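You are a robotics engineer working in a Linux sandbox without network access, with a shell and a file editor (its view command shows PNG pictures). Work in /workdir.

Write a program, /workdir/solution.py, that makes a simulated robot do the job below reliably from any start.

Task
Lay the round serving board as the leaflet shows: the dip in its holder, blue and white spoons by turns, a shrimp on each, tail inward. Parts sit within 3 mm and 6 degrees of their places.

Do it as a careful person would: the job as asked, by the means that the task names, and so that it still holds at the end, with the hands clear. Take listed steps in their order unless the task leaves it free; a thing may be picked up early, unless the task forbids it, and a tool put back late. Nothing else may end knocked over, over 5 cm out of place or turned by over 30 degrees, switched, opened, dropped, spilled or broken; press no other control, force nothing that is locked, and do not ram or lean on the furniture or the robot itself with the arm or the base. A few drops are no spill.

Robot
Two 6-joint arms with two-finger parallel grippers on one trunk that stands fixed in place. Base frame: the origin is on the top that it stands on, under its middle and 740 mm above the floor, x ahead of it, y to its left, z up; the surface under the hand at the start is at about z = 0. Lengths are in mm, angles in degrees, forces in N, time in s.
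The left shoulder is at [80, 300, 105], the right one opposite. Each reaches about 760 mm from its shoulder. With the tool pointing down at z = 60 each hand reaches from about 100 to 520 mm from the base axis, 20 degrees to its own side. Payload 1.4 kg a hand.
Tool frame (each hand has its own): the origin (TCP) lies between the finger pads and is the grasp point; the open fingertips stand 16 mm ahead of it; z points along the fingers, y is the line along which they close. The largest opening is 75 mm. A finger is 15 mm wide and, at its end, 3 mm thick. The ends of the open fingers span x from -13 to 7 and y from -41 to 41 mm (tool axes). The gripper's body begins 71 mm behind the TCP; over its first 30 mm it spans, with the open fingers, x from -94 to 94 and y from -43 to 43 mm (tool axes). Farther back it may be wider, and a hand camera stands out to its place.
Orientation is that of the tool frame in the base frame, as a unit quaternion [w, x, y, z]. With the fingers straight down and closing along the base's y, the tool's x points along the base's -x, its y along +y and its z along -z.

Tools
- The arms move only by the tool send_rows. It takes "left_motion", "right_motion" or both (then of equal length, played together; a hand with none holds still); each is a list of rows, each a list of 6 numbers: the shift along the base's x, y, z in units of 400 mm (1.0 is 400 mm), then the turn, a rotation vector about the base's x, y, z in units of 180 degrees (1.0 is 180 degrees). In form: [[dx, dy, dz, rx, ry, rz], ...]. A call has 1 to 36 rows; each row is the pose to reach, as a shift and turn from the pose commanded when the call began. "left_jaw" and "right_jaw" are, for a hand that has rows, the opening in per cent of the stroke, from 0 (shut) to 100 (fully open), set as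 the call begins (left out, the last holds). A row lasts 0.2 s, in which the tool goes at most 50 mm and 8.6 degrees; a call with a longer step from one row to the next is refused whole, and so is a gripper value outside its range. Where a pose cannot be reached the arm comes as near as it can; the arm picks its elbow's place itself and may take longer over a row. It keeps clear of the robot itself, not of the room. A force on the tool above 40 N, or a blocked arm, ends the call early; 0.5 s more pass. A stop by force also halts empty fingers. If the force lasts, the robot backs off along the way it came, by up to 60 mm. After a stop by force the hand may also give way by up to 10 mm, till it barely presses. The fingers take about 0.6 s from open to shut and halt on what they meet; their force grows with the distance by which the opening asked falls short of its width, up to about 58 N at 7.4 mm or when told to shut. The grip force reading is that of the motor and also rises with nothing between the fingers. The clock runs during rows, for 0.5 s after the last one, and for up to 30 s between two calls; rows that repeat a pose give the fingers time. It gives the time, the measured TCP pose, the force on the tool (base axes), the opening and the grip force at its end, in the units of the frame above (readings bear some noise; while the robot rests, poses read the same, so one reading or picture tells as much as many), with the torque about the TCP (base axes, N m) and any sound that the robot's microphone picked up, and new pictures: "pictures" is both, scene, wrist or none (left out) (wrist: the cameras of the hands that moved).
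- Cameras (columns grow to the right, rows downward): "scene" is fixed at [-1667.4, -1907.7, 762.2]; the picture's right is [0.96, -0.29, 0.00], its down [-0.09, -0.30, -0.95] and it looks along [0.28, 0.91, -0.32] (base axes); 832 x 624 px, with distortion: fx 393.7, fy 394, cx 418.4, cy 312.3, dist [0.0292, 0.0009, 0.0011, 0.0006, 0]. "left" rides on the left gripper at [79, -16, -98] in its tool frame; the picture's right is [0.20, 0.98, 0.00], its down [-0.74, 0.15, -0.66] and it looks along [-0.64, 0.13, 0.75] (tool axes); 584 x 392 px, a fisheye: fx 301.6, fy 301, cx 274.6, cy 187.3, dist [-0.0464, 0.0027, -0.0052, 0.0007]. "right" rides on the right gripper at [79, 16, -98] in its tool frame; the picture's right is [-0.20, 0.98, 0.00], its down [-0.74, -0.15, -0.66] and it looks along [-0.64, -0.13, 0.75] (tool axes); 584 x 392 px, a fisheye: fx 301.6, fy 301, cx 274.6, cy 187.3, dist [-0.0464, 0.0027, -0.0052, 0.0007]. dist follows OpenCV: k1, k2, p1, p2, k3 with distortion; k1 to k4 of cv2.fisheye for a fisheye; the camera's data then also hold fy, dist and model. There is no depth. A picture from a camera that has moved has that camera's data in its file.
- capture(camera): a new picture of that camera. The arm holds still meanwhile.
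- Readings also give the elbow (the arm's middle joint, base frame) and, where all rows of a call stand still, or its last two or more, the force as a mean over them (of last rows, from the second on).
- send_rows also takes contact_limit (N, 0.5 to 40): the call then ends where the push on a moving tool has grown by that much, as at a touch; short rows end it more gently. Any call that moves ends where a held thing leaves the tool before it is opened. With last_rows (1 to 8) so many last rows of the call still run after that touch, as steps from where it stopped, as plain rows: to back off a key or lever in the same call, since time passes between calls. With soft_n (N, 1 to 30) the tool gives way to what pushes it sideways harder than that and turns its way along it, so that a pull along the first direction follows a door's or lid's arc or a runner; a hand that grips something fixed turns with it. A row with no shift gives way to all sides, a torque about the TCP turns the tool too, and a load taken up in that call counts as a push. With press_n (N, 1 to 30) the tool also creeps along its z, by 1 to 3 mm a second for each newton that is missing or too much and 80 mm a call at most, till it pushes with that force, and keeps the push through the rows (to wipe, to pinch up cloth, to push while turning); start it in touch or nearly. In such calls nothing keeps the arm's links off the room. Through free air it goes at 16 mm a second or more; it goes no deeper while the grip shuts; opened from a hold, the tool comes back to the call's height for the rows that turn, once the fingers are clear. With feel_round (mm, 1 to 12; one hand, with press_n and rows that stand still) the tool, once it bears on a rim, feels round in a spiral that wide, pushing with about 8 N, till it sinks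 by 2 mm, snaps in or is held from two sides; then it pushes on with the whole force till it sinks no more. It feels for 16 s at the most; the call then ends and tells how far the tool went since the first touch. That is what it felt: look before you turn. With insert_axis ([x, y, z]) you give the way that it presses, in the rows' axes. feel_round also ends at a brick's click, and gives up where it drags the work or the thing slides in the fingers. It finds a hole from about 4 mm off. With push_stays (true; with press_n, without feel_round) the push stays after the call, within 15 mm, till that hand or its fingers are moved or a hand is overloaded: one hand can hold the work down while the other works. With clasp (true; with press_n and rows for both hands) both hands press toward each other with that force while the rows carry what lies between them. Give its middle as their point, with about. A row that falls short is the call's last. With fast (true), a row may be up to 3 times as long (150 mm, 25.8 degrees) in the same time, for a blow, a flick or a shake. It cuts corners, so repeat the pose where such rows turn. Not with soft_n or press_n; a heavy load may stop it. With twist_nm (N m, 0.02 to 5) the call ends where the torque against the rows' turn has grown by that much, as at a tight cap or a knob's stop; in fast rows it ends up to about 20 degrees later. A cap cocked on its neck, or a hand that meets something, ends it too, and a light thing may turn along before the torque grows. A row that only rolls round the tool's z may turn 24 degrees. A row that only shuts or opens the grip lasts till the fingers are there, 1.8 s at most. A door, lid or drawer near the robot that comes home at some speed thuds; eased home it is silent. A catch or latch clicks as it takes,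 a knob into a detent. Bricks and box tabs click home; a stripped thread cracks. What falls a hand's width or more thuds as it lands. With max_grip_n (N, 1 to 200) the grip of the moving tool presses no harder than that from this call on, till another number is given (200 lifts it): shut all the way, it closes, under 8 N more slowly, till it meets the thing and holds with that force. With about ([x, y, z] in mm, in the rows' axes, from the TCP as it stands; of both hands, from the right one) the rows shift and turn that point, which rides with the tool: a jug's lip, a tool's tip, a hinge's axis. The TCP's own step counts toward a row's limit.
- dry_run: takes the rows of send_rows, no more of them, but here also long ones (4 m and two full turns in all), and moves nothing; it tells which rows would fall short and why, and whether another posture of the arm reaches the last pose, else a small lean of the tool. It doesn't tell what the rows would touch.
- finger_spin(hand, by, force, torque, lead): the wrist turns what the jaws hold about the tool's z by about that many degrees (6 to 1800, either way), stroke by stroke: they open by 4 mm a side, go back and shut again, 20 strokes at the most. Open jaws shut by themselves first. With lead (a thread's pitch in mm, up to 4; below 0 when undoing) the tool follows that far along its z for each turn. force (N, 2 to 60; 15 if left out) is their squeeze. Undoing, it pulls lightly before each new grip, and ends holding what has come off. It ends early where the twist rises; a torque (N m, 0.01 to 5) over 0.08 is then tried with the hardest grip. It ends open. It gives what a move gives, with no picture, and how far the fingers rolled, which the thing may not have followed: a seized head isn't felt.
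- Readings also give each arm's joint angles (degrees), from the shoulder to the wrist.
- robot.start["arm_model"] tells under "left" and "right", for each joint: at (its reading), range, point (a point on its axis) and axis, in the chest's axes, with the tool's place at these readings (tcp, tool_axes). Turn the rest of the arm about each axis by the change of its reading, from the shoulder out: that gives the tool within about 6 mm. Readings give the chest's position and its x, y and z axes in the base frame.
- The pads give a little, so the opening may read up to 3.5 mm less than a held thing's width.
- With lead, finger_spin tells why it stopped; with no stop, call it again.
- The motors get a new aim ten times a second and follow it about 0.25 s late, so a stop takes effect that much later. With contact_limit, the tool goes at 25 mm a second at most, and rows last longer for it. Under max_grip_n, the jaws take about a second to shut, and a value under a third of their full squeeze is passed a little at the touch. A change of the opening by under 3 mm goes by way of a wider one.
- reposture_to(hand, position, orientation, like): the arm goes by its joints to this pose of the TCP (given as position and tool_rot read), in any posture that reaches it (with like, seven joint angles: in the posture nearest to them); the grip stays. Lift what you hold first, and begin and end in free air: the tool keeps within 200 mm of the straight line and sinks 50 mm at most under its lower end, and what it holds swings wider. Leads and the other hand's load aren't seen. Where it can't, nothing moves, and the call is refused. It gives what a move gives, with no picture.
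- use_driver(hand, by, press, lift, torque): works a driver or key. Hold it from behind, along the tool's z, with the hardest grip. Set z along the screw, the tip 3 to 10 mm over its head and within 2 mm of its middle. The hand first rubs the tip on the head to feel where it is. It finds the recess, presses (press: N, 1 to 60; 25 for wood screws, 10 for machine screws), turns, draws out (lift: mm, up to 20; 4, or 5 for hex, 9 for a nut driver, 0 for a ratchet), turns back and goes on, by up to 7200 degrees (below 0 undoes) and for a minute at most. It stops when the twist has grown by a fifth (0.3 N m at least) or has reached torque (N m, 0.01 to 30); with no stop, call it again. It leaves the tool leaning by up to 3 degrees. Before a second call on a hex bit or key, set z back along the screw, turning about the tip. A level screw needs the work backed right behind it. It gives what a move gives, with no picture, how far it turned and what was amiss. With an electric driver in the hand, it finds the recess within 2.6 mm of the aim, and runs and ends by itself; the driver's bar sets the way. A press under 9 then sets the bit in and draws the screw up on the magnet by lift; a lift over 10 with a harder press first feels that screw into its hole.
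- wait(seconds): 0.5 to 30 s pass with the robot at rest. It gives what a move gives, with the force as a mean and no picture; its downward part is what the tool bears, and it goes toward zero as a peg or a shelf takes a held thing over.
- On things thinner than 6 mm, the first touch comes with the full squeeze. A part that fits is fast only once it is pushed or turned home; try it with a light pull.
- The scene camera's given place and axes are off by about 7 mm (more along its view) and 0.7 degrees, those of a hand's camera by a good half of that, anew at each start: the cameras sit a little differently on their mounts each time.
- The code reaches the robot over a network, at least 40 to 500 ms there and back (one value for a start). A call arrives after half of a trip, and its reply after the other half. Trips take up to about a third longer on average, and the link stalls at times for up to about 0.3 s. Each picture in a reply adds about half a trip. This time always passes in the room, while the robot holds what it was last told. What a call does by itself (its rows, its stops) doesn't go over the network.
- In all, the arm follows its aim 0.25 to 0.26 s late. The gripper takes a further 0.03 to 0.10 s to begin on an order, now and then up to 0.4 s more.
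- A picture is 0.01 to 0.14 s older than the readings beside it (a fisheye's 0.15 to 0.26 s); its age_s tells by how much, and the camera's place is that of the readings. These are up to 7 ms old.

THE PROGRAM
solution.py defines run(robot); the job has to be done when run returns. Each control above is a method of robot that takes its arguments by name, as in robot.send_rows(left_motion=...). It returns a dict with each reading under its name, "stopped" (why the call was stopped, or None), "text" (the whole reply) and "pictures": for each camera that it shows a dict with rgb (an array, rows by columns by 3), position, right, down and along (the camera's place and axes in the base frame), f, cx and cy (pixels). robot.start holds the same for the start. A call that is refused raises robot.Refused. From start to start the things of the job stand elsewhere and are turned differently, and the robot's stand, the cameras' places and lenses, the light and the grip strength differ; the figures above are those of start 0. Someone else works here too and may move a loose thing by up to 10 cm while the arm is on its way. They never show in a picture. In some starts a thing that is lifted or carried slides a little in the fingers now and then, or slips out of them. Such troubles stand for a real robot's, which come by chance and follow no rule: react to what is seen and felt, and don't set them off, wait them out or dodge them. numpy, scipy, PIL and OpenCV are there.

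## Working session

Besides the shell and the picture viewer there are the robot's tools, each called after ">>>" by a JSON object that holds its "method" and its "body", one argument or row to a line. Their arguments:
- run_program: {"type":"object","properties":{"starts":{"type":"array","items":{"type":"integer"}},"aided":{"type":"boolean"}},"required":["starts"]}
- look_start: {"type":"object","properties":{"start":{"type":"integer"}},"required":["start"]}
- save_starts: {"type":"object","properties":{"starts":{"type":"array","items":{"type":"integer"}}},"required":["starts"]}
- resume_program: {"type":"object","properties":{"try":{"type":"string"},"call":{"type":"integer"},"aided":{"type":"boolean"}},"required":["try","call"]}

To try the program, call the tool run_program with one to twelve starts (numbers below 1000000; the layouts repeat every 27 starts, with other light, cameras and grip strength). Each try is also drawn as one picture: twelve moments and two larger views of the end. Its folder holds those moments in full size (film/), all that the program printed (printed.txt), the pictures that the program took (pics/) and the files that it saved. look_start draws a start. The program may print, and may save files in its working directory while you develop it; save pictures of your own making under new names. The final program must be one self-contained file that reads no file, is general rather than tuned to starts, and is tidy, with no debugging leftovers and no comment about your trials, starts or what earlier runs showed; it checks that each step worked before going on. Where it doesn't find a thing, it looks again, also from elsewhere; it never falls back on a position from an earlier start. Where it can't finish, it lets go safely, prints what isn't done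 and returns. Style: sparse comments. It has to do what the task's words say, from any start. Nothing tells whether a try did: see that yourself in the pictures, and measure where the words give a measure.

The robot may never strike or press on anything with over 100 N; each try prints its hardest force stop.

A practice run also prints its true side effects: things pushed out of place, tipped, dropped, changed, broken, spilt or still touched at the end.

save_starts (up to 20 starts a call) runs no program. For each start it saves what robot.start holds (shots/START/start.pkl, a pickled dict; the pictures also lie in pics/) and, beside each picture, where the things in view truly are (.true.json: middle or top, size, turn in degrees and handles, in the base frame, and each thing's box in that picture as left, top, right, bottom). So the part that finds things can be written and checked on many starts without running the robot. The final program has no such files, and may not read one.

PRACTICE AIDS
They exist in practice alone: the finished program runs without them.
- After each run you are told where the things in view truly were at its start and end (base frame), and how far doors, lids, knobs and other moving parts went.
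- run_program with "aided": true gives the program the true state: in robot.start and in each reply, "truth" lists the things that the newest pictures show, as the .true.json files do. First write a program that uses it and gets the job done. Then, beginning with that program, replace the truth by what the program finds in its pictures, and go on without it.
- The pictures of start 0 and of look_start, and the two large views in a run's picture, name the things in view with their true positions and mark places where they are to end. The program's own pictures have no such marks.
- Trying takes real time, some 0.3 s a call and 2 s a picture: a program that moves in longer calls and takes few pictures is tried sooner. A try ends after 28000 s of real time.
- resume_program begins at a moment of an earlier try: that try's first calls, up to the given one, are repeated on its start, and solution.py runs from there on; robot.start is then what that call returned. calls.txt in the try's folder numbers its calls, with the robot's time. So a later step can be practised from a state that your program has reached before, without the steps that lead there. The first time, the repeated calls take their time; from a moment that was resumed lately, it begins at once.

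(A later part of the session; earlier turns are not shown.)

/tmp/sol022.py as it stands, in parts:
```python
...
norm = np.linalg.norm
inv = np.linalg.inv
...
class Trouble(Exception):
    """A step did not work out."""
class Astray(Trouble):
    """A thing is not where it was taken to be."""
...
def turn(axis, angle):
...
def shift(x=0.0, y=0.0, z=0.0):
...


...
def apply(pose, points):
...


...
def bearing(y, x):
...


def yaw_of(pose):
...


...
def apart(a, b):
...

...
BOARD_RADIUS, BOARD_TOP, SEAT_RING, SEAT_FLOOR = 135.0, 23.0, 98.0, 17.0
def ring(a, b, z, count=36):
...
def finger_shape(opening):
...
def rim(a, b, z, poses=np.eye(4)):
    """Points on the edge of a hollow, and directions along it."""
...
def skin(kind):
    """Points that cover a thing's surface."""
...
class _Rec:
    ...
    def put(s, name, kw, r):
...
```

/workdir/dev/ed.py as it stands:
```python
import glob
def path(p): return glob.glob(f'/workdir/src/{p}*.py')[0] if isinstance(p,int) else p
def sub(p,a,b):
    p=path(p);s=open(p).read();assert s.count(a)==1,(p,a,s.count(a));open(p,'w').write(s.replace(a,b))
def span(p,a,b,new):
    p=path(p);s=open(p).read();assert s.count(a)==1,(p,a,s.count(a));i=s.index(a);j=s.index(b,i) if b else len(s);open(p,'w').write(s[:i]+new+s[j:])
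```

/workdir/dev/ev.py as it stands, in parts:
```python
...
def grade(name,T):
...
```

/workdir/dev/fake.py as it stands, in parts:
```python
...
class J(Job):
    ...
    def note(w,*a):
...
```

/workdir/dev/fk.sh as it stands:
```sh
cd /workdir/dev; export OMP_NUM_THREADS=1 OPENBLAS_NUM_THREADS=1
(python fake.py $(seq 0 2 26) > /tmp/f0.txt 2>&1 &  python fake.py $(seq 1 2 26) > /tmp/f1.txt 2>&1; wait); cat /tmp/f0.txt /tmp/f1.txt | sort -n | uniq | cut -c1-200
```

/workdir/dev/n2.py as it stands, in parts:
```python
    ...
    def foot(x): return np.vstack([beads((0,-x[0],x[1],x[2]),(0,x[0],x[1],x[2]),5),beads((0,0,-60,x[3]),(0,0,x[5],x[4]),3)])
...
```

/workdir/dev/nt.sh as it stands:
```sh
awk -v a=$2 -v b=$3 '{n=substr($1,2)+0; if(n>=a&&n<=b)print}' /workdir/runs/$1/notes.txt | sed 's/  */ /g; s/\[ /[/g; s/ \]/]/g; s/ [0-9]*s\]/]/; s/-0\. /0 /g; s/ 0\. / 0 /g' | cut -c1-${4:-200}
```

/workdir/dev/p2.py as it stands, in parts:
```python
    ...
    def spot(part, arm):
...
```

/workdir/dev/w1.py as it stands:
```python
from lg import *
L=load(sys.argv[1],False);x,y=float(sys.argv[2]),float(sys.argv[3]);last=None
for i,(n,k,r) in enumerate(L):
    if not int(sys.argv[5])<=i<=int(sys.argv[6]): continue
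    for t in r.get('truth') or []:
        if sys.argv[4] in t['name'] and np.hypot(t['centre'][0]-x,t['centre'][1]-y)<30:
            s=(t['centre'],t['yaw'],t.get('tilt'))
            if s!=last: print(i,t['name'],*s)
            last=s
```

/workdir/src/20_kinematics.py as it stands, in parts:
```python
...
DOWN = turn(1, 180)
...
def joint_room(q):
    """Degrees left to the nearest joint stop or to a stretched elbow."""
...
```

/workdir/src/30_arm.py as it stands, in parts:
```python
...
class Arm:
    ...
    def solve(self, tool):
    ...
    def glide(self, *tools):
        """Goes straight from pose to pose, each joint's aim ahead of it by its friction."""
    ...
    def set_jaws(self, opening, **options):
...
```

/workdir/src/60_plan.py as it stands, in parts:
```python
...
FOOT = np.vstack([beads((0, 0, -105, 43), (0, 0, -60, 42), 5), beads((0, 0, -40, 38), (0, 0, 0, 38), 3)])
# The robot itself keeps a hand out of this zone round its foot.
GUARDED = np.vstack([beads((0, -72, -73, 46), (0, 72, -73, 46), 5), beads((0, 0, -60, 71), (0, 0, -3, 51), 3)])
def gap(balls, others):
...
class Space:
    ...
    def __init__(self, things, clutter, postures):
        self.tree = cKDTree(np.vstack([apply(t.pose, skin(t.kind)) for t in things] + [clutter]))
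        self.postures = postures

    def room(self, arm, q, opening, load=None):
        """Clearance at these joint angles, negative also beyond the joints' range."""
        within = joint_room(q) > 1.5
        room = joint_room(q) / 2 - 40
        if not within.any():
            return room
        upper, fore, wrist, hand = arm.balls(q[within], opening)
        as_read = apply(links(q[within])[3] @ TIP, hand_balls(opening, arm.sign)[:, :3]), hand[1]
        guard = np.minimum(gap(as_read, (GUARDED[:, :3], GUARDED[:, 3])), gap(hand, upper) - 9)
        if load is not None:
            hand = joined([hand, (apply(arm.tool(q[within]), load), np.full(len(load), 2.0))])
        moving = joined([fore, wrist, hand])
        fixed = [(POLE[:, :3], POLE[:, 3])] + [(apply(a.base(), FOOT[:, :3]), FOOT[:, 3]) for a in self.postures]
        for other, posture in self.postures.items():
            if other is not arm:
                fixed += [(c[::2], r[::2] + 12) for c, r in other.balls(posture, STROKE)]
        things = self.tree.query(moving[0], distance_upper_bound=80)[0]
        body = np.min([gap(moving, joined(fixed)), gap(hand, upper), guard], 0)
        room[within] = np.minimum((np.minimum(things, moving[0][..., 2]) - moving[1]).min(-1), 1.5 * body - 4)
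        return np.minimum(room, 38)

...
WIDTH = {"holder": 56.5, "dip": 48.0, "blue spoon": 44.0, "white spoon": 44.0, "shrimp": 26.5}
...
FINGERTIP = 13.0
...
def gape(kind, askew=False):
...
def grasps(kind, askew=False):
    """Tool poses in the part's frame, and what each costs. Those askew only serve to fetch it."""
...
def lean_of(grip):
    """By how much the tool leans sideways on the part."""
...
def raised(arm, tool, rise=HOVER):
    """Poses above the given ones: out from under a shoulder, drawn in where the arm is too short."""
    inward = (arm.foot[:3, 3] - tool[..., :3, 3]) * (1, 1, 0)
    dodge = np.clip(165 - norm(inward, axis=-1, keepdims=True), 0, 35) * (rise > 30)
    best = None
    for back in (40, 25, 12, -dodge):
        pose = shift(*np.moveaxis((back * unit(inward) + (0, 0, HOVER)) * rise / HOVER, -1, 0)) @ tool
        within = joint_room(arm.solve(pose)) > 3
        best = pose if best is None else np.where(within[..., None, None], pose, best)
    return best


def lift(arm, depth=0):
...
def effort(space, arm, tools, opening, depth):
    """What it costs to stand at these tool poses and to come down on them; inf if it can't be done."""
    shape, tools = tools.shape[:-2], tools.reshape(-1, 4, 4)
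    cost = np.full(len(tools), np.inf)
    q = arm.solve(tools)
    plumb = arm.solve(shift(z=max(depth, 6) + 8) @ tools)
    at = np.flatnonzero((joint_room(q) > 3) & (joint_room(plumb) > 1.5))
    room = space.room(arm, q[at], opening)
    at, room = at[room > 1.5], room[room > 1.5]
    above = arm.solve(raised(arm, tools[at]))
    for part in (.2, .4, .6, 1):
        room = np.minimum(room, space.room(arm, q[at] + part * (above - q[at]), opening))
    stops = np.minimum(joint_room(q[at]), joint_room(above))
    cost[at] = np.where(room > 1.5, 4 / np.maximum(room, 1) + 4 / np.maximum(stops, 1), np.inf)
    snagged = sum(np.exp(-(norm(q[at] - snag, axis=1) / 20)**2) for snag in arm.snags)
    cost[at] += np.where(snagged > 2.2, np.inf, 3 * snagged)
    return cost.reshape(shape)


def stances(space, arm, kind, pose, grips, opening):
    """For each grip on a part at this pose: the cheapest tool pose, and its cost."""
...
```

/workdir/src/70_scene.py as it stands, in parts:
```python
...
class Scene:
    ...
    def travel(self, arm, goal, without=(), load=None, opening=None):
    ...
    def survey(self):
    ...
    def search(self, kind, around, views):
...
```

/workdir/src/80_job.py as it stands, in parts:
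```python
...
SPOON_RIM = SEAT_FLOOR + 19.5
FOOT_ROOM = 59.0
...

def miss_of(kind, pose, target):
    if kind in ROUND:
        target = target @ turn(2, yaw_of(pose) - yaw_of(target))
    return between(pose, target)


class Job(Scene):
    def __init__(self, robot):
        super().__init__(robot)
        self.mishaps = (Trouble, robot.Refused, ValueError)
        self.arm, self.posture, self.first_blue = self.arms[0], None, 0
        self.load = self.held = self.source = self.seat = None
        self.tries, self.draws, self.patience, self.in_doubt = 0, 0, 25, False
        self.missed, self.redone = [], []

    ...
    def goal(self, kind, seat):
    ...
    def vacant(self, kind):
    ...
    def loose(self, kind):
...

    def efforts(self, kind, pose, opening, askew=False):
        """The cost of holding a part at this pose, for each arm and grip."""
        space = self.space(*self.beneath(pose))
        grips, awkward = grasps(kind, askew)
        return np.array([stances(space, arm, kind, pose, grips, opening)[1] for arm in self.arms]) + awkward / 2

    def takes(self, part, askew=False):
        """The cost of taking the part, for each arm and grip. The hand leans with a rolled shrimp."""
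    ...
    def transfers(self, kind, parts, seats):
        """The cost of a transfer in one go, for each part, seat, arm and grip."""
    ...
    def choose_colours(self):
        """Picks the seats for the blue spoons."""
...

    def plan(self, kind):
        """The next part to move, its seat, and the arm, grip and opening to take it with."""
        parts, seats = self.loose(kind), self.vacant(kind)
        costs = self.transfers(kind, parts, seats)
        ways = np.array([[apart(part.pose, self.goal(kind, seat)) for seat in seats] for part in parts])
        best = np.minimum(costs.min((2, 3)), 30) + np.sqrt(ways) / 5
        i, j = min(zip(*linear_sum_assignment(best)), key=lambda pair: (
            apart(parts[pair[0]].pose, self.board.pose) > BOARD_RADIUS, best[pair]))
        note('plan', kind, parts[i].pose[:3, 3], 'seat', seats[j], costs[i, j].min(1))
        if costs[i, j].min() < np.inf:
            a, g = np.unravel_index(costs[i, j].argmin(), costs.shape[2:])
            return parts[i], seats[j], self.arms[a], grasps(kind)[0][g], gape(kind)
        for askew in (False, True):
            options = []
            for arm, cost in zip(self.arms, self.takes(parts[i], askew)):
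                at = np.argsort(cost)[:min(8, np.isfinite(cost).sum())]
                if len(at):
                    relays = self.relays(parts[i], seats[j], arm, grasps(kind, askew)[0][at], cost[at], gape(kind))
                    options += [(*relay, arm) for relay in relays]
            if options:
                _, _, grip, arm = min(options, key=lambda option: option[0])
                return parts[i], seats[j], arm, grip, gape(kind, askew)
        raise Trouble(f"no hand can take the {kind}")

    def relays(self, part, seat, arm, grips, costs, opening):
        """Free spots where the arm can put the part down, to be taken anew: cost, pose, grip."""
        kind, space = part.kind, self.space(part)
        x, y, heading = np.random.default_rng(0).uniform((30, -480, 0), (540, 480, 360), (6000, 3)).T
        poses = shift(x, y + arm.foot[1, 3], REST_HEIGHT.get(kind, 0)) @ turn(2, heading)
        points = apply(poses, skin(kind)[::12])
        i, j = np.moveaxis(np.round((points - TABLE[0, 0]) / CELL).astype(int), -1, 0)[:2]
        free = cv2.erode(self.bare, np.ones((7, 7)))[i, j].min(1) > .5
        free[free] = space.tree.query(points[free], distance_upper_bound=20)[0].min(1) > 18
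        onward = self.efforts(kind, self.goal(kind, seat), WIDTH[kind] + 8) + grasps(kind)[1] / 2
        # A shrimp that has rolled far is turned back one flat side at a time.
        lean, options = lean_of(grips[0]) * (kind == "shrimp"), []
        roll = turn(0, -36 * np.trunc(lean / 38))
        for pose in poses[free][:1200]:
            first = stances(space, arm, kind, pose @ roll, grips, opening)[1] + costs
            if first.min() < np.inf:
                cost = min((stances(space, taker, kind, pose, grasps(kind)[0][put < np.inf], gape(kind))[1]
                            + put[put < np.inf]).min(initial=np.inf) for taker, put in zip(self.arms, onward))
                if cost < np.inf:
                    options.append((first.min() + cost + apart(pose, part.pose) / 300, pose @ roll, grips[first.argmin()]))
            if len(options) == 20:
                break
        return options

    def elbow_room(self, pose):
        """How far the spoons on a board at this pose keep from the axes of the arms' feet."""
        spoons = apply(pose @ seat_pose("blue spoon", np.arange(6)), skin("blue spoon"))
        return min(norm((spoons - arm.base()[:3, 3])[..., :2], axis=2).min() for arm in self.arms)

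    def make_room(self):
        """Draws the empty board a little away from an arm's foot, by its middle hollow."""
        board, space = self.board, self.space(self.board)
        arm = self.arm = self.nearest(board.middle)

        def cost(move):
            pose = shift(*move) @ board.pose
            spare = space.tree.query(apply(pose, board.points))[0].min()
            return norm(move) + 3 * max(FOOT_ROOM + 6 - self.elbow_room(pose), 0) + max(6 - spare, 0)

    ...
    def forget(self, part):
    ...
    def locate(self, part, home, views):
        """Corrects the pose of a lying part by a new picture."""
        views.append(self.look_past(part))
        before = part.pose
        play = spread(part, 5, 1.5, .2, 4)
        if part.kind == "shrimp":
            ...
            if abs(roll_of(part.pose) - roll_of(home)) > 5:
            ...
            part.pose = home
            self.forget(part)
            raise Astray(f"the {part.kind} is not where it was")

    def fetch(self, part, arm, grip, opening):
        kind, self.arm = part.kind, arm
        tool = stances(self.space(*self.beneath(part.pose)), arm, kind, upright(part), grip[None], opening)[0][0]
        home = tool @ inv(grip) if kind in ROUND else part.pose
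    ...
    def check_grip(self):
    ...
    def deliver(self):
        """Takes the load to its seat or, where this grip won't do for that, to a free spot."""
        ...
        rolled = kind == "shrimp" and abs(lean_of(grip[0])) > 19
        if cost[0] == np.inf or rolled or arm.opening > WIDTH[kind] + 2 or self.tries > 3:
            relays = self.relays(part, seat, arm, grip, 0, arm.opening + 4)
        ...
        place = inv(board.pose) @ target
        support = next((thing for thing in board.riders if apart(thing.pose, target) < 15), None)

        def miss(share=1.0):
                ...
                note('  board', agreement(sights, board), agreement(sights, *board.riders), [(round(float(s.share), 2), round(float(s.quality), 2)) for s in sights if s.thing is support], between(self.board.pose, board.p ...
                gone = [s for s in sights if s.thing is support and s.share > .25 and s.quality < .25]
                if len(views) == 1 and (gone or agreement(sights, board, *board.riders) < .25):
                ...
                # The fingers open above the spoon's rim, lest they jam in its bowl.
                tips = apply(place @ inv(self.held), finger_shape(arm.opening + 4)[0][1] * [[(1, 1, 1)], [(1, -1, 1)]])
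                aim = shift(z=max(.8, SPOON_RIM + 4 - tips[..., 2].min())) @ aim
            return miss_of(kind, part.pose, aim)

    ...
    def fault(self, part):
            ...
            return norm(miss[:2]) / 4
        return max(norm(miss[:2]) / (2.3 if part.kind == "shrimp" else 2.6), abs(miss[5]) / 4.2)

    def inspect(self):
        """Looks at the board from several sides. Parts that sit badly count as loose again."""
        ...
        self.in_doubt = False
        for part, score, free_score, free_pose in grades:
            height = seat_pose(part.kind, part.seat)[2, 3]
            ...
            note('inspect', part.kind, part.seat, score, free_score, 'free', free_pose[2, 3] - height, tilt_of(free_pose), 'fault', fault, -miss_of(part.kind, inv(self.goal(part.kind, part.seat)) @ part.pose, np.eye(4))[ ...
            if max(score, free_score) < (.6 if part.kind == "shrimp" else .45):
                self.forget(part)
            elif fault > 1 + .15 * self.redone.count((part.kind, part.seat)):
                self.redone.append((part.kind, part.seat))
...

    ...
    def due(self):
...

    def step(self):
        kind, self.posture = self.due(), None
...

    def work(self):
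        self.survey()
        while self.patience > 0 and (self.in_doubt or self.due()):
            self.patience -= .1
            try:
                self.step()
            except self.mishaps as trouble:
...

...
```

```bash
cd /workdir/dev && sh nt.sh 027_start79 424 436 140 | grep -v 'inspect'; python w1.py 027_start79 150 238 spoon 420 600; sh nt.sh 027_start79 585 604 140 | grep -v 'inspect\|gauge'; cat ../src/50_vision.py
```

```text
[424] gauge 42.8 0.96 0.96 [-0.3 0 0.8 0.2 0.2 -0.]
[424] board 0.43 0.92 [] [-1.7 -0.4 0.2 0 0.2 -0.1] | err [0.8 0.5 -1.9] yaw 0.1 true tilt 1 z [78.0, 114.0]
[426] gauge 42.8 0.97 0.97 [-0.3 -0.1 0.5 0 0.4 -0.]
[426] board 0.14 0.87 [] [-2. 0 -0.1 0.1 0.3 -0.1] | err [0.8 -0.4 -1.8] yaw 0.9 true tilt 0 z [29.0, 63.0]
[426] miss [-0.1 0.1 -10.2 -0.1 0 0.1]
[428] gauge 42.8 0.97 0.97 [-0.3 -0.1 0.5 0 0.4 0.]
[428] board 0.15 0.88 [] [-2.1 -0.4 -0.1 0.1 0.2 -0.1] | err [1.3 -0.2 -2.] yaw -0.0 true tilt 0 z [22.0, 57.0]
[428] miss [-0.3 -0.1 -3.7 -0.4 -0.7 0.]
[430] gauge 42.8 0.97 0.97 [-0.3 -0.1 0.6 0 0.4 0.]
[430] board 0.16 0.87 [] [-2.2 -0.4 -0.2 0.1 0.3 -0.1] | err [0.8 -0.1 -1.4] yaw -0.0 true tilt 1 z [18.0, 55.0]
[430] miss [0.3 -0.3 0 -0.6 -1.3 0.]
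[434] set 0.95 [-1.3 -0.7 -0.1 0 0.1 -2.6] | err [-0.5 0 -0.1] yaw 0.4 true tilt 0 z [17.0, 51.0]
425 white tasting spoon [160.0, 240.0, 46.0] 176.0 0
427 white tasting spoon [160.0, 240.0, 40.0] 177.0 0
429 white tasting spoon [160.0, 240.0, 36.0] 177.0 1
431 white tasting spoon [160.0, 240.0, 34.0] 174.0 0
[585] deliver 3 [175.6 236.7 40.5] [73.8 55.4 -50.9 67.3 -1.6 80.7]
[587] board 0.12 0.83 [(0.54, 1.0)] [0.4 -0.3 -0.9 0.1 0.1 -0.] | err [-0.2 -0.5 -0.9] yaw 0.2 true tilt 1 z [89.0, 119.0]
[589] board 0.17 0.79 [(0.54, 1.0)] [0.3 0 0.6 0.1 -0.2 -0.] | err [0.2 -0.3 -0.8] yaw 0.1 true tilt 2 z [35.0, 65.0]
[589] miss [-1.1 2.6 0.2 0.7 -0.3 -0.1]
[591] board 0.18 0.81 [(0.52, 1.0)] [0.3 -0.3 -0.1 0 -0.2 -0.1] | err [-0.2 -0.4 -1.3] yaw 0.1 true tilt 1 z [38.0, 67.0]
[591] miss [-0.7 -1.6 -2.3 -0.3 -0.3 -0.1]
[593] board 0.14 0.82 [(0.55, 1.0)] [0.5 -0.2 -0.2 0 -0.2 -0.1] | err [-0.2 -0.6 -0.4] yaw 0.1 true tilt 2 z [34.0, 65.0]
[593] miss [0.3 1.6 0.8 0.6 -0.6 -0.1]
[595] board 0.16 0.81 [(0.52, 1.0)] [0.2 -0.2 0.4 0 -0.2 -0.1] | err [-0.2 -0.5 -1.] yaw 0.9 true tilt 1 z [34.0, 64.0]
[595] miss [-0.8 -0.6 1.4 0.3 -0.4 0.1]
[597] board 0.16 0.78 [(0.52, 1.0)] [0.5 -0.2 0.4 0 -0.2 -0.1] | err [-0.1 -0.3 -0.7] yaw 1.0 true tilt 2 z [29.0, 59.0]
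[597] miss [0.2 2.4 6. 1.1 -0.7 0.]
[599] board 0.14 0.77 [(0.52, 1.0)] [0.8 -0.1 1.2 0.1 -0.2 -0.1] | err [0.4 -0.6 -0.4] yaw 1.0 true tilt 2 z [32.0, 62.0]
[599] miss [-0.4 0.6 2.8 0.5 -0.4 0.]
[603] set 0.77 [-0.7 0.7 0 0. 0 -4.3] | err [-0.1 0 0.] yaw 0.7 true tilt 0 z [27.0, 56.0]
# Pictures

# Lower bounds, upper bounds and their softness, for log brightness, log red/green and
# log green/blue, all taken against the colour of the table.
COLOURS = {
    "table": ((-.9, -.08, -.1), (.35, .1, .12), (.2, .06, .06)),
    "black": ((-9, -.5, -.5), (-.25, .5, .5), (.2, .1, .1)),
    "wood": ((.12, .14, .2), (9, .48, .7), (.3, .1, .15)),
    "white": ((.2, -.12, -.15), (9, .2, .17), (.7, .1, .1)),
    "shaded": ((-1, -.15, -.2), (9, .36, .36), (.2, .1, .1)),
    "china": ((.48, -.12, -.15), (9, .16, .15), (.8, .1, .1)),
    "blue": ((-9, -9, -9), (9, .1, -.22), (.2, .1, .3)),
    "copper": ((-9, .42, 0), (9, 9, 9), (.2, .66, .1)),
    "lip": ((-9, -9, -9), (9, .72, 9), (.2, .6, .1)),
    "crust": ((-9, .22, .48), (9, .62, 9), (.2, .1, .4)),
    "flesh": ((-.9, .17, 0), (9, .6, .33), (.5, .1, .1)),
    "tail": ((-1.6, .56, 0), (9, 9, .85), (.2, .3, .1)),
    "red": ((-.2, .56, 0), (9, 9, .85), (.2, .3, .1)),
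}


def tones(rgb):
    r, g, b = np.moveaxis(np.log(rgb + .08), -1, 0)
    return np.stack([(r + g) / 2 - .08, r - g, g - b], -1)


def likeness(tone, bounds):
    inside = np.minimum(tone - bounds[..., 0, :], bounds[..., 1, :] - tone) / bounds[..., 2, :]
    return np.clip(inside.min(-1) + .5, 0, 1)


def sample(image, pixels):
    return cv2.remap(image, pixels.astype(np.float32), None, cv2.INTER_LINEAR)


class View:
    """A picture from an arm's camera. Its slack is what the joints were off when it was taken."""

    def __init__(self, arm, picture):
        self.arm, self.q, self.opening = arm, arm.q + arm.play, arm.opening
        self.rgb = cv2.GaussianBlur(picture["rgb"].astype(np.float32), (0, 0), .6)
        self.stated = np.r_[[picture[key] for key in ("f", "fy", "cx", "cy")], picture["dist"]]
        self.slack = np.zeros(6)
        self.free = np.ones(self.rgb.shape[:2], np.float32)
        self.update()
        self.slope = np.stack([between(self.pose, arm.tool(self.q, cal) @ arm.camera_mount(cal))
                               for cal in arm.cal + .01 * np.eye(17, len(arm.cal))], 1) / .01

    def update(self):
        self.tool = self.arm.tool(self.q + self.slack)
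        self.pose = self.tool @ self.arm.camera_mount()
        self.eye = self.pose[:3, 3]
        f, excess, *rest = self.arm.cal[17:]
        true = self.stated + np.r_[f, f + excess, rest, 0, 0, 0]
        self.focal, self.centre, self.lens = true[:2], true[2:4], np.r_[true[:3:-1], 1]

    def project(self, points):
        v = (points - self.eye) @ self.pose[:3, :3]
        across = np.hypot(v[..., 0], v[..., 1]) + 1e-9
        angle = np.minimum(np.arctan2(across, v[..., 2]), 1.6)
        scale = angle * np.polyval(self.lens, angle**2) / across
        return v[..., :2] * scale[..., None] * self.focal + self.centre

    def hit(self, pixels, height):
        """Where the rays through these pixels meet a level plane."""
        m = (pixels - self.centre) / self.focal
        angle = bent = norm(m, axis=-1, keepdims=True) + 1e-9
        for _ in range(6):
            angle = bent / np.polyval(self.lens, np.minimum(angle, 1.6)**2)
        ray = np.concatenate([m * np.sin(angle) / bent, np.cos(angle)], -1) @ self.pose[:3, :3].T
        return self.eye + ray * (height - self.eye[2]) / np.minimum(ray[..., 2:], -.02)

    def paint(self, image, thing, value):
        for _, points in thing.shape:
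            pixels = self.project(apply(thing.pose, points))
            cv2.fillConvexPoly(image, cv2.convexHull(np.round(pixels).astype(np.int32)), value)

    def mask(self, balls=()):
        """Marks what the lens's edge, the own hand and these balls hide."""
        free = np.zeros(self.rgb.shape[:2], np.uint8)
        cv2.circle(free, np.round(self.centre).astype(int), 300, 1, -1)
        body = [("black", corners([-60, 7], [y, y + 15], [-71, -95])) for y in range(-60, 60, 15)]
        self.paint(free, Thing("hand", self.tool, finger_shape(self.opening) + body), 0)
        for centres, radii in balls:
            ahead = unit(centres - self.eye) @ self.pose[:3, 2] > .3
            sizes = 1.15 * self.focal[0] * radii / norm(centres - self.eye, axis=1)
            for pixel, size in zip(self.project(centres[ahead]), sizes[ahead]):
                cv2.circle(free, np.round(pixel).astype(int), int(size), 0, -1)
        self.free = cv2.erode(free, np.ones((5, 5)), borderValue=0).astype(np.float32)

    def hide(self, thing):
        self.paint(self.free, thing, 0)
        self.free = cv2.erode(self.free, np.ones((3, 3)))

    def shows(self, thing):
        way = thing.middle - self.eye
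        if norm(way) > 520 or -way[2] < .4 * norm(way) and norm(way) > 190:
            return False
        return sample(self.free, self.project(apply(thing.pose, thing.points))[None]).mean() > .1

    def clearness(self, place, size):
        """About 1 for an open, steep view of the place's surroundings from 300 mm."""
        around = place * (1, 1, 0) + ring(size, size, 20) * np.linspace(0, 1, 4)[:, None, None]
        distance = max(norm(place - self.eye), 200)
        return sample(self.free, self.project(around)).mean()**3 * self.eye[2] * 300**2 / distance**3

    def sights(self, things, reach):
        """Sights of the things in view, of which the higher hide the lower."""
        sights, open_to = [], np.ones_like(self.free)
        for thing in sorted(filter(self.shows, things), key=lambda thing: -thing.middle[2]):
            sights.append(Sight(self, thing, reach, self.free * cv2.erode(open_to, np.ones((3, 3)))))
            self.paint(open_to, thing, 0)
        return sights

    def colour_map(self, colour):
        tone = tones(self.rgb / self.arm.grey)
        return likeness(tone, np.float32(COLOURS[colour])) * self.free


def outline(view, thing, count=110):
    """Points on the outline and inner rims: pixels, outward normals, colour bounds, which are inner."""
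    points = apply(thing.pose, thing.points)
    ahead = unit(points.mean(0) - view.eye)
    right = unit(np.cross(view.pose[:3, 1], ahead))
    plane = np.stack([right, np.cross(ahead, right)])
    flat = view.focal[0] * (points - view.eye) @ plane.T / ((points - view.eye) @ ahead)[:, None]
    hulls, begin = [], 0
    for _, piece in thing.shape:
        part = flat[begin:begin + len(piece)].astype(np.float32)
        hulls.append(begin + cv2.convexHull(part, returnPoints=False)[:, 0])
        begin += len(piece)
    sizes = [len(hull) for hull in hulls]
    a, b = np.concatenate(hulls), np.concatenate([np.roll(hull, -1) for hull in hulls])
    side = flat[b] - flat[a]
    out = unit(side[:, ::-1] * (1, -1))
    run = np.r_[0, np.cumsum(norm(side, axis=1) + 1e-9)]
    count = min(count * min(len(hulls), 1.5), run[-1] / 2)
    at = np.interp(np.arange(.5, count - .1) * run[-1] / count, run, np.arange(len(run)))
    k, part = at.astype(int), at[:, None] % 1
    beyond = (flat[a[k]] + part * side[k] + .7 * out[k]) @ out.T - (out * flat[a]).sum(1)
    bare = np.maximum.reduceat(beyond, np.cumsum([0] + sizes[:-1]), axis=1).min(1) > 0
    k, part = k[bare], part[bare]
    points = points[a[k]] * (1 - part) + points[b[k]] * part
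    along = side[k] @ plane
    bounds = np.repeat([COLOURS[colour] for colour, _ in thing.shape], sizes, 0)[k]
    outer = len(points)
    if thing.kind in RIMS:
        colour, rims = RIMS[thing.kind]
        points = np.vstack([points, apply(thing.pose, rims[:, :3])])
        along = np.vstack([along, rims[:, 3:] @ thing.pose[:3, :3].T])
        bounds = np.vstack([bounds, np.broadcast_to(COLOURS[colour], (len(rims), 3, 3))])
    pixels = view.project(points)
    normals = unit((view.project(points + .1 * unit(along)) - pixels)[:, ::-1] * (1, -1))
    keep = points[:, 2] > thing.hidden_below
    return points[keep], pixels[keep], normals[keep], bounds[keep], np.flatnonzero(keep) >= outer


class Sight:
    """The edges that a view shows within reach (pixels) of a thing's outline."""

    def __init__(self, view, thing, reach, free):
        self.view, self.thing = view, thing
        points, pixels, normals, bounds, inner = outline(view, thing)
        self.share = self.quality = self.count = 0
        if not len(points):
            return
        steps = np.arange(-reach - 4, reach + 4.1, .5)
        strips = pixels[:, None] + normals[:, None] * steps[:, None]
        rgb = sample(view.rgb, strips) / view.arm.grey
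        free = sample(free, strips) > .99
        tone = tones(rgb)
        like = gaussian_filter1d(likeness(tone, bounds[:, None]), 1.2, axis=1)
        fall = like[:, 3:-13] - like[:, 13:-3]
        if thing.shape[0][0] == "white" and norm(thing.middle - view.eye) < SHADE:
            # Under the hand, white may be darker than what lies behind it.
            within, beyond = (gaussian_filter1d(tone, 1.2, axis=1)[:, k:k - 16] for k in (4, 12))
            step = np.minimum(1.6 * norm(within - beyond, axis=2), .5)
            fall = np.maximum(fall, likeness(within, np.array(COLOURS["shaded"])) * step)
        fall *= free[:, 4:-12] & free[:, 12:-4]
        change = norm(gaussian_filter1d(rgb, 1.2, axis=1, order=1), axis=2)
        peak = (change[:, 8:-8] >= change[:, 7:-9]) & (change[:, 8:-8] > change[:, 9:-7])
        score = np.where(peak & (fall > .22), fall * np.sqrt(change[:, 8:-8]), 0)
        j = score.argmax(1) + 8
        before, top, after = (change[np.arange(len(j)), j + d] for d in (-1, 0, 1))
        offset = steps[j] + .25 * (before - after) / np.minimum(before - 2 * top + after, -1e-9)
        middle = len(steps) // 2
        seen = free[:, middle - 4:middle + 5].all(1)
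        found = seen & (score.max(1) > 0)
        pixels_per_mm = view.focal[0] / norm(points - view.eye, axis=1)
        noise = np.hypot(.3, ROUGHNESS.get(thing.kind, .25) * pixels_per_mm)
        telling = ~inner | (thing.kind == "board")
        self.share, self.count = seen[telling].sum() / max(telling.sum(), 1), found.sum()
        self.quality = (found & (abs(offset) < 1 + 1.5 * noise))[telling].sum() / max(seen[telling].sum(), 12)
        wall = ((view.project(points - (0, 0, 2.5)) - pixels) * normals).sum(1) * inner * (thing.kind != "holder")
        noise = norm([noise, np.maximum(wall, 0), .1 / (top + .01)], axis=0)
        self.points = apply(inv(thing.pose), points[found])
        self.normals, self.noise = normals[found], np.hypot(noise[found], (reach - 2) / 3)
        self.edges = (pixels + normals * offset[:, None])[found]

    def equations(self, origin):
        """Weighted misses, and their slopes for a nudge about the origin and for the calibration."""
        view, points = self.view, apply(self.thing.pose, self.points)
        probes = view.project(points + .01 * np.eye(4, 3, -1)[:, None])
        miss = ((probes - self.edges) * self.normals).sum(-1)
        push, miss = (miss[1:] - miss[0]).T / .01, miss[0]
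        by_thing, by_eye = (np.c_[push, np.radians(np.cross(points - o, push))] for o in (origin, view.eye))
        ray = (probes[0] - view.centre) / view.focal
        wider = (ray * self.normals).sum(1)
        by_lens = np.c_[wider, ray[:, 1] * self.normals[:, 1], self.normals, wider * (ray**2).sum(1) * view.focal[0]]
        independent = min(1, (100 if self.thing.kind == "board" else 25) / self.count)
        weight = np.sqrt(independent / (self.noise**2 + .5 * miss**2))
        rows = weight[:, None] * np.c_[miss, by_thing, -by_eye @ view.slope, by_lens]
        if self.thing.kind in PARTS:
            # Light and blur swell or shrink an outline as a whole; that says little of distance.
            swell = SWELL * weight
            rows -= np.outer(unit(swell), unit(swell) @ rows) * (1 - 1 / np.hypot(1, norm(swell)))
        return rows[:, 0], rows[:, 1:7], rows[:, 7:]


SWELL, SHADE = .6, 190
ROUGHNESS = {"board": .05, "shrimp": .6}
SLACK = np.array([.12, .08, .08, .12, .12, .12])
RIGID = np.full(6, 1e-3)


def spread(thing, across, height, tilt, yaw):
    """How far a thing's pose may be off: along, across and up, and turned about these."""
    roll = tilt * (4 if thing.kind == "shrimp" else 1)
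    return np.array([across, across, height, roll, tilt, .01 if thing.kind in ROUND else yaw])


def lying(thing):
    return spread(thing, 30, 2 if thing.kind == "shrimp" else .05, .05, 30)


def adjust(views, spreads, reaches=(6, 3, 2), arms=(), slack=SLACK):
    """Fits things ({thing: spread of its pose}), views and the arms' calibration to the edges."""
    sigma = {**spreads, **{view: slack for view in views}, **{arm: CAL_SPREAD for arm in arms}}
    ends = np.cumsum([len(s) for s in sigma.values()])
    index = {key: np.arange(end - len(sigma[key]), end) for key, end in zip(sigma, ends)}
    prior = np.concatenate(list(sigma.values()))**-2.0
    x = np.concatenate([np.zeros(6 * len(spreads))] + [view.slack for view in views]
                       + [arm.cal - CAL_MEAN for arm in arms])
    guess = {thing: thing.pose for thing in spreads}
    axes = {thing: np.kron(np.eye(2), turn(2, yaw_of(thing.pose))[:3, :3]) for thing in spreads}
    carrier = {rider: thing for thing in spreads for rider in thing.riders} | {thing: thing for thing in spreads}
    for reach in reaches:
        sights = [sight for view in views for sight in view.sights(carrier, reach)]
        for _ in range(2):
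            normal, pull = np.diag(prior), prior * x
            for sight in sights:
                if sight.count < 10 or reach < 3 and sight.quality < .3:
                    continue
                view, thing = sight.view, carrier[sight.thing]
                miss, by_thing, by_cal = sight.equations(thing.pose[:3, 3])
                at = np.r_[index[thing], index[view], index.get(view.arm, [])].astype(int)
                slope = np.c_[by_thing @ axes[thing], by_cal[:, :6], by_cal][:, :len(at)]
                normal[np.ix_(at, at)] += slope.T @ slope
                pull[at] += slope.T @ miss
            x = x - np.linalg.solve(normal, pull)
            for thing in spreads:
                thing.move(nudge(guess[thing], axes[thing] @ x[index[thing]]))
            for arm in arms:
                arm.cal = CAL_MEAN + x[index[arm]]
            for view in views:
                view.slack = x[index[view]]
                view.update()
    return sights


def track(views, thing, home, spread, reaches=(8, 4, 2)):
    """Fits a resting thing to views from one descent, and puts it where the newest sees it."""
    view = views[-1]
    thing.move(home)
    sights = adjust(views[:-1][:2] + [view], {thing: spread}, reaches)
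    thing.move(view.arm.tool(view.q) @ inv(view.tool) @ thing.pose)
    return [sight for sight in sights if sight.view is view]


def align(view, thing, evidence, reach, step=2):
    """Slides the thing, level, to where its outline best parts its colours from others."""
    _, pixels, normals, bounds, inner = outline(view, thing, 40)
    if thing.kind in PARTS:
        pixels, normals, bounds = pixels[~inner], normals[~inner], bounds[~inner]
    grid = np.arange(-reach, reach + 1, step)
    moves = corners(grid, grid, [0])[:, None, :2]
    score = np.zeros(len(moves))
    for colour, image in evidence.items():
        own = (bounds == COLOURS[colour]).all((1, 2))
        if own.any():
            within, beyond = (sample(image, moves + pixels[own] + d * normals[own]) for d in (-3, 3))
            score += (within * (sample(view.free, moves + pixels[own] + 3 * normals[own]) - beyond)).sum(1)
    middle = thing.middle
    spot = view.hit(view.project(middle) + moves[score.argmax(), 0], middle[2])
    thing.pose = shift(*(spot - middle)) @ thing.pose
    return score.max() / max(len(pixels), 1)


def evidence_for(view, kind):
    return {colour: cv2.GaussianBlur(view.colour_map(colour), (0, 0), 1.2)
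            for colour in {colour for colour, _ in SHAPES[kind]}}


CELL = 4.0


def cells(x0, x1, y0, y1):
    return np.stack(np.meshgrid(np.arange(x0, x1, CELL), np.arange(y0, y1, CELL), [0.0], indexing="ij"), -1)[:, :, 0]


TABLE = cells(-160, 720, -1020, 1020)


def top_view(views, area, colour, height):
    """How much the views show this colour over the cells: on average, and at the most."""
    total, weights, most = np.zeros((3,) + area.shape[:2])
    for view in views:
        way = area + (0, 0, height) - view.eye
        near = (norm(way, axis=2) < 560) & (-way[..., 2] > .33 * norm(way, axis=2))
        pixels = np.full(area.shape[:2] + (2,), -9.0)
        pixels[near] = view.project(view.eye + way[near])
        near &= sample(view.free, pixels) > .99
        like = likeness(tones(sample(view.rgb, pixels)[near] / view.arm.grey), np.array(COLOURS[colour]))
        weight = -way[near, 2] * (300 / norm(way[near], axis=1))**3 / 300
        total[near] += weight * like
        weights[near] += weight
        most[near] = np.maximum(most[near], like)
    return total / (weights + .02), most


# The colour by which a thing is first noticed, the height where it shows and half its width.
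PATCHES = {
    "board": ("wood", 23, 120), "holder": ("copper", 22, 28), "dip": ("red", 36, 18),
    "blue spoon": ("blue", 16, 24), "white spoon": ("china", 16, 24), "shrimp": ("crust", 16, 16),
}


def patches(views, area, kind):
    """Places where the thing's colour stands out, the clearest first."""
    colour, height, size = PATCHES[kind]
    mean, _ = top_view(views, area, colour, height)
    inner, outer = (cv2.GaussianBlur(mean, (0, 0), f * size / CELL) for f in (.5, 1.3))
    contrast = inner - outer
    peaks = (contrast >= cv2.dilate(contrast, np.ones((9, 9)))) & (contrast > .08)
    return area[peaks][np.argsort(-contrast[peaks])]


def agreement(sights, *things):
    """How well the outlines of these things were found, over all views that show them."""
    sights = [sight for sight in sights if sight.thing in things]
    weights = [s.share**2 * (250 / norm(s.view.eye - s.thing.middle))**2 for s in sights]
    return np.dot(weights, [s.quality for s in sights]) / (sum(weights) + .05)


def try_out(views, thing, spread, reaches=(6, 3, 2)):
    """Fits one thing, leaving the views as they are. Returns its agreement."""
    return agreement(adjust([copy.copy(view) for view in views], {thing: spread}, reaches), thing, *thing.riders)


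def turn_over(views, shrimp):
    """Tries a shrimp on each of its ten flat sides, both ways round. Returns the best agreement."""
    known, fits = shrimp.pose, []
    for heading, roll in itertools.product((0, 180), range(-144, 181, 36)):
        shrimp.pose = known @ turn(0, -roll_of(known)) @ turn(2, heading) @ turn(0, roll)
        odd = abs(roll) / 2400 + .03 * (norm(between(known, shrimp.pose)[3:]) > 20)
        fits.append((try_out(views, shrimp, spread(shrimp, 8, 2, 1, 8), (8, 4, 2)), odd, shrimp.pose))
    score, _, shrimp.pose = max(fits, key=lambda fit: fit[0] - fit[1])
    return score


def recognise(views, kind, place):
    """The best fit of a part of this kind near the place, and its agreement."""
    views = sorted(views, key=lambda view: -view.clearness(place, 2 * PATCHES[kind][2]))[:6]
    evidence = evidence_for(views[0], kind)
    trials = [Thing(kind, shift(*place) @ shift(z=REST_HEIGHT.get(kind, 0)) @ turn(2, heading))
              for heading in ([0] if kind in ROUND else range(0, 360, 15))]
    reach = 2 * int(2600 / max(norm(place - views[0].eye), 150))
    scores = np.array([align(views[0], trial, evidence, reach) for trial in trials])
    scores[(scores < np.roll(scores, 1)) | (scores < np.roll(scores, -1))] = 0
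    trials = [trials[k] for k in np.argsort(-scores)[:3] if scores[k] > max(.1, .6 * scores.max())]
    best, most = None, 0
    # On the table a part is taken to lie flat, unless it fits much better leaning.
    for rise, trial in itertools.product((-6, 6) if place[2] else (None, 0, 12), trials):
        if rise is not None and most > .75:
            break
        thing = copy.copy(trial)
        ray = views[0].eye - thing.middle
        thing.pose = shift(*ray / ray[2] * (rise or 0)) @ thing.pose
        align(views[0], thing, evidence, 6, 1)
        try_out(views[:1], thing, lying(thing), (8, 4))
        if rise is None:
            score = try_out(views, thing, lying(thing))
        else:
            score = try_out(views, thing, spread(thing, 30, 10, 12, 30), (12, 8, 5, 3, 2)) - .1
        if score > most:
            best, most = thing, score
        if kind == "shrimp" and .4 < score < .86 and views[0].clearness(place, 30) > .7:
            thing = copy.copy(thing)
            turn_over(views[:3], thing)
            score = try_out(views, thing, spread(thing, 8, 2, 1, 8)) - (.08 if rise is None else .14)
            if score > most:
                best, most = thing, score
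    return best, most


def board_in(view, guesses):
    """The board's pose as this view alone shows it, or None."""
    evidence = evidence_for(view, "board")
    board = max((Thing("board", pose) for pose in guesses), key=lambda b: align(view, b, evidence, 48, 3))
    sights = adjust([view], {board: np.array([30, 30, 30, 4, 4, 10])}, (8, 5, 3, 2), slack=RIGID)
    return board.pose if sights and sights[0].quality > .7 and sights[0].share > .35 else None


def find_leaflets(bare, views):
    """Leaflets, from their long, straight front edges on the table."""
    white = cv2.GaussianBlur(top_view(views, TABLE, "white", 0)[0], (0, 0), .8)
    before, behind = np.roll(white, 1, 0), np.roll(white, -1, 0)
    edge = np.sqrt(np.clip((behind - np.maximum(before, .25)) / .25, 0, 1.3)) * (np.roll(bare, 3, 0) > .5)
    window, headings, scores = cells(-80, 81, -260, 261), np.arange(-12, 13), []
    for heading in headings:
        x, y, _ = np.moveaxis(window @ turn(2, heading)[:3, :3], -1, 0)
        line = np.maximum(1 - abs(x) / CELL, 0) * CELL / 420
        scores.append(cv2.filter2D(edge - bare * (edge < .4), -1, line * (abs(y) < 210))
                      - cv2.filter2D(edge, -1, line * (abs(y) > 210)))
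    best, leaflets = np.max(scores, 0) * (abs(TABLE[..., 0] - 480) < 200), []
    while best.max() > .25:
        at = np.unravel_index(best.argmax(), best.shape)
        leaflets.append(Thing("leaflet", shift(*TABLE[at]) @ turn(2, headings[np.argmax(scores, 0)[at]])))
        leaflets[-1].score = best.max()
        best[norm((TABLE - TABLE[at]) * (1.5, 1, 1), axis=2) < 420] = 0
    return leaflets
```

```bash
cd /workdir && cp -r src old/src_027 && cd dev && cat > a.py <<'E'
from ed import *
# planning room
sub(60,'''        self.tree = cKDTree(np.vstack([apply(t.pose, skin(t.kind)) for t in things] + [clutter]))
''','''        # A spoon in its seat turns at the least touch, so it is given a wider berth.
        berths = [apply(t.pose @ shift(0, side, 3), skin(t.kind))
                  for t in things if "spoon" in t.kind and t.seat is not None for side in (-4, 4)]
        self.tree = cKDTree(np.vstack([apply(t.pose, skin(t.kind)) for t in things] + berths + [clutter]))
''')
sub(60,'''        guard = np.minimum(gap(as_read, (GUARDED[:, :3], GUARDED[:, 3])), gap(hand, upper) - 9)
''','''        zones = np.vstack([GUARDED + (a.foot - arm.foot)[:, 3] for a in self.postures])
        guard = np.minimum(gap(as_read, (zones[:, :3], zones[:, 3])), gap(hand, upper) - 9)
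''')
sub(60,"out of this zone round its foot.","out of this zone round each foot.")
sub(60,'''        within = joint_room(arm.solve(pose)) > 3
''','''        q = arm.solve(pose)
        within = (joint_room(q) > 3) & (q[..., 2] > -54)
''')
sub(60,'''    cost[at] += np.where(snagged > 2.2, np.inf, 3 * snagged)
''','''    stretched = np.maximum(-38 - q[at, 2], 0) / 9
    cost[at] += np.where(snagged > 2.2, np.inf, 3 * snagged + stretched**2)
''')
span(80,"    def plan(self, kind):","    def relays(",'''    def plan(self, kind):
        """The next part to move and its seat. Parts on the board or close by it come first."""
        parts, seats = self.loose(kind), self.vacant(kind)
        costs = self.transfers(kind, parts, seats).min((2, 3))
        ways = np.array([[apart(part.pose, self.goal(kind, seat)) for seat in seats] for part in parts])
        costs = np.minimum(costs, 30) + np.sqrt(ways) / 5
        i, j = min(zip(*linear_sum_assignment(costs)), key=lambda pair: (
            min(self.off_board(parts[pair[0]]), 70), costs[pair]))
        note('plan', kind, parts[i].pose[:3, 3], 'seat', seats[j], costs[i, j])
        return parts[i], seats[j]

    def off_board(self, part):
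        return norm((apply(part.pose, part.points) - self.board.middle)[:, :2], axis=1).min() - BOARD_RADIUS

    def choose_grip(self, part, seat):
        """The arm, grip and opening to take the part with: to its seat, or else to a free spot."""
        kind, costs = part.kind, self.transfers(part.kind, [part], [seat])[0, 0]
        if costs.min() < np.inf and self.ready_for(kind):
            a, g = np.unravel_index(costs.argmin(), costs.shape)
            return self.arms[a], grasps(kind)[0][g], gape(kind)
        for askew in (False, True):
            options = []
            for arm, cost in zip(self.arms, self.takes(part, askew)):
                at = np.argsort(cost)[:min(8, np.isfinite(cost).sum())]
                if len(at):
                    relays = self.relays(part, seat, arm, grasps(kind, askew)[0][at], cost[at], gape(kind))
                    options += [(*relay, arm) for relay in relays]
            if options:
                _, _, grip, arm = min(options, key=lambda option: option[0])
                return arm, grip, gape(kind, askew)
        return None

''')
span(80,"        # A shrimp that has rolled far","    def elbow_room",'''        # A shrimp that has rolled far is turned back one flat side at a time.
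        rest, options = turn(0, -36 * np.trunc(lean_of(grips[0]) / 38) * (kind == "shrimp")), []
        rest = shift(z=max(3.5 - tip_height(poses[0] @ rest @ grips[0], opening), 0)) @ rest
        for pose in poses[free][:1200]:
            first = stances(space, arm, kind, pose @ rest, grips, opening)[1] + costs
            if first.min() < np.inf:
                cost = min((stances(space, taker, kind, pose, grasps(kind)[0][put < np.inf], gape(kind))[1]
                            + put[put < np.inf]).min(initial=np.inf) for taker, put in zip(self.arms, onward))
                if cost < np.inf:
                    cost += apart(pose, part.pose) / 300 + max(280 - apart(pose, self.board.pose), 0) / 20
                    options.append((first.min() + cost, pose @ rest, grips[first.argmin()]))
            if len(options) == 20:
                break
        return options

''')
sub(80,'''    def make_room(self):''','''    def cramped(self):
        return self.draws < 4 and not self.board.riders and self.elbow_room(self.board.pose) < FOOT_ROOM

    def make_room(self):''')
sub(80,"max(6 - spare, 0)","max(12 - spare, 0)")
sub(80,'''def miss_of(''','''def tip_height(tool, opening):
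    return apply(tool, finger_shape(opening)[0][1] * [[(1, 1, 1)], [(1, -1, 1)]])[..., 2].min()


def miss_of(''')
span(80,"                tips = apply(place @ inv(self.held)","            return miss_of(kind, part.pose, aim)",'''                aim = shift(z=max(.8, SPOON_RIM + 4 - tip_height(place @ inv(self.held), arm.opening + 4))) @ aim
''')
span(80,"    def fetch(self, part, arm, grip, opening):","        tool = stances(",'''    def prod(self, part):
        """Pushes a part that the fingers can't get round toward open ground."""
        space, others, home = self.space(), self.space(part), part.pose
        points, options = apply(home, skin(part.kind)[::3]), []
        middle = np.r_[home[:2, 3], max(points[:, 2].min(), 0) + 6 + FINGERTIP]
        for arm, way, back in itertools.product(self.arms, ring(1, 1, 0, 24), (26, 34, 42, 50)):
            tools = shift(*middle - back * way) @ turn(2, bearing(way[1], way[0]) + np.arange(0, 360, 90)) @ DOWN
            ends = shift(*(back + 18) * way) @ tools
            cost = effort(space, arm, tools, 2, 6) + effort(others, arm, ends, 2, 6) + (.5, 0, .5, 0)
            room = np.minimum(others.tree.query(points + np.outer((10, 25, 40), way)[:, None])[0].min(1), 20)
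            options.append((cost.min() + back / 30 - room.sum() / 4, arm, tools[cost.argmin()], ends[cost.argmin()]))
        cost, arm, tool, end = min(options, key=lambda option: option[0])
        note(' prod', cost, arm.side, tool[:3, 3], end[:3, 3], yaw_of(tool), yaw_of(home))
        if cost == np.inf:
            self.forget(part)
            raise Trouble(f"no hand can take the {part.kind}")
        self.arm, self.posture = arm, arm.solve(tool)
        self.travel(arm, arm.solve(raised(arm, tool)), opening=40)
        self.locate(part, home, [])
        self.forget(part)
        self.in_doubt = bool(self.board.riders)
        arm.set_jaws(2)
        arm.glide(*shift(*(part.pose - home)[:3, 3]) @ [tool, end])
        lift(arm)

    def tackle(self, part, seat):
        self.seat, choice = seat, self.choose_grip(part, seat)
        if choice is None:
            self.prod(part)
        else:
            self.fetch(part, *choice)

    def fetch(self, part, arm, grip, opening):
        kind, self.arm = part.kind, arm
        if kind == "shrimp" and self.bearer(self.parts, part.pose):
            # The fingers stay within and above the spoon's rim.
            grip, opening = shift(z=1) @ grip, opening - 7
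''')
sub(80,'''    def efforts(''','''    @staticmethod
    def bearer(parts, pose):
        return next((part for part in parts if apart(part.pose, pose) < 15 and part.pose[2, 3] < pose[2, 3] - 5), None)

    def efforts(''')
sub(80,'''        support = next((thing for thing in board.riders if apart(thing.pose, target) < 15), None)
''','''        support = self.bearer(board.riders, target)
        board.riders = [thing for thing in board.riders if thing is support or apart(thing.pose, target) > 15]
''')
sub(80,"s.quality < .25]","s.quality < .45]")
sub(80,'''            self.forget(part)
            raise Astray(f"the {part.kind} is not in the fingers")''','''            self.forget(part)
            self.in_doubt = bool(self.board.riders)
            raise Astray(f"the {part.kind} is not in the fingers")''')
sub(80,"if cost[0] == np.inf or rolled or arm.opening > WIDTH[kind] + 2 or self.tries > 3:","if cost[0] == np.inf or rolled or arm.opening > WIDTH[kind] + 2 or self.tries > 3 or not self.ready_for(kind):")
sub(80,"(2.3 if part.kind","(2.45 if part.kind")
sub(80,"for part, score, free_score, free_pose in grades:","for part, score, free_score, free_pose in sorted(grades, key=lambda grade: grade[0].pose[2, 3]):")
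sub(80,'''            if max(score, free_score) < (.6 if part.kind == "shrimp" else .45):
                self.forget(part)
''','''            bearer = self.bearer(self.parts, part.pose)
            if max(score, free_score) < (.6 if part.kind == "shrimp" else .45):
                self.forget(part)
            elif bearer and bearer.seat is None:
                # It rides along when its bearer is laid anew, and is judged after that.
                part.pose = self.goal(part.kind, part.seat)
''')
span(80,"    def step(self):","    def work(",'''    def ready_for(self, kind):
        return kind == self.due() and not self.cramped()

    def step(self):
        kind, self.posture = self.due(), None
        if self.load is not None:
            self.check_grip()
            self.deliver()
            self.in_doubt |= self.due() != kind
        elif self.in_doubt:
            self.inspect()
        elif self.missed:
            self.search(*self.missed.pop(), [])
        elif self.in_the_way:
            part = self.in_the_way.pop()
            if part in self.parts:
                self.tackle(part, min(self.vacant(part.kind), key=lambda seat: apart(self.goal(part.kind, seat), part.pose)))
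        elif self.cramped():
            self.draws += 1
            self.make_room()
        elif self.loose(kind):
            if kind == "blue spoon" and not any("spoon" in part.kind for part in self.board.riders):
                self.choose_colours()
            self.tackle(*self.plan(kind))
        else:
            self.search(kind, self.board.middle, [])
            if not self.loose(kind):
                self.patience -= 6
                raise Astray(f"a {kind} is not to be seen")

''')
sub(80,'''        self.survey()
''','''        self.survey()
        # What the spoons' handles would overhang, or the board be drawn against, is moved aside first.
        self.in_the_way = [part for part in self.parts
                           if self.off_board(part) < 45 and (part.kind == "shrimp" or self.cramped())]
''')
sub(80,"self.missed, self.redone = [], []","self.missed, self.redone, self.in_the_way = [], [], []")
E
python a.py && time sh fk.sh
```

```text
Still running in the background as job /tmp/bash_jobs.1000/2b40a317a16a (pid 10719).
```

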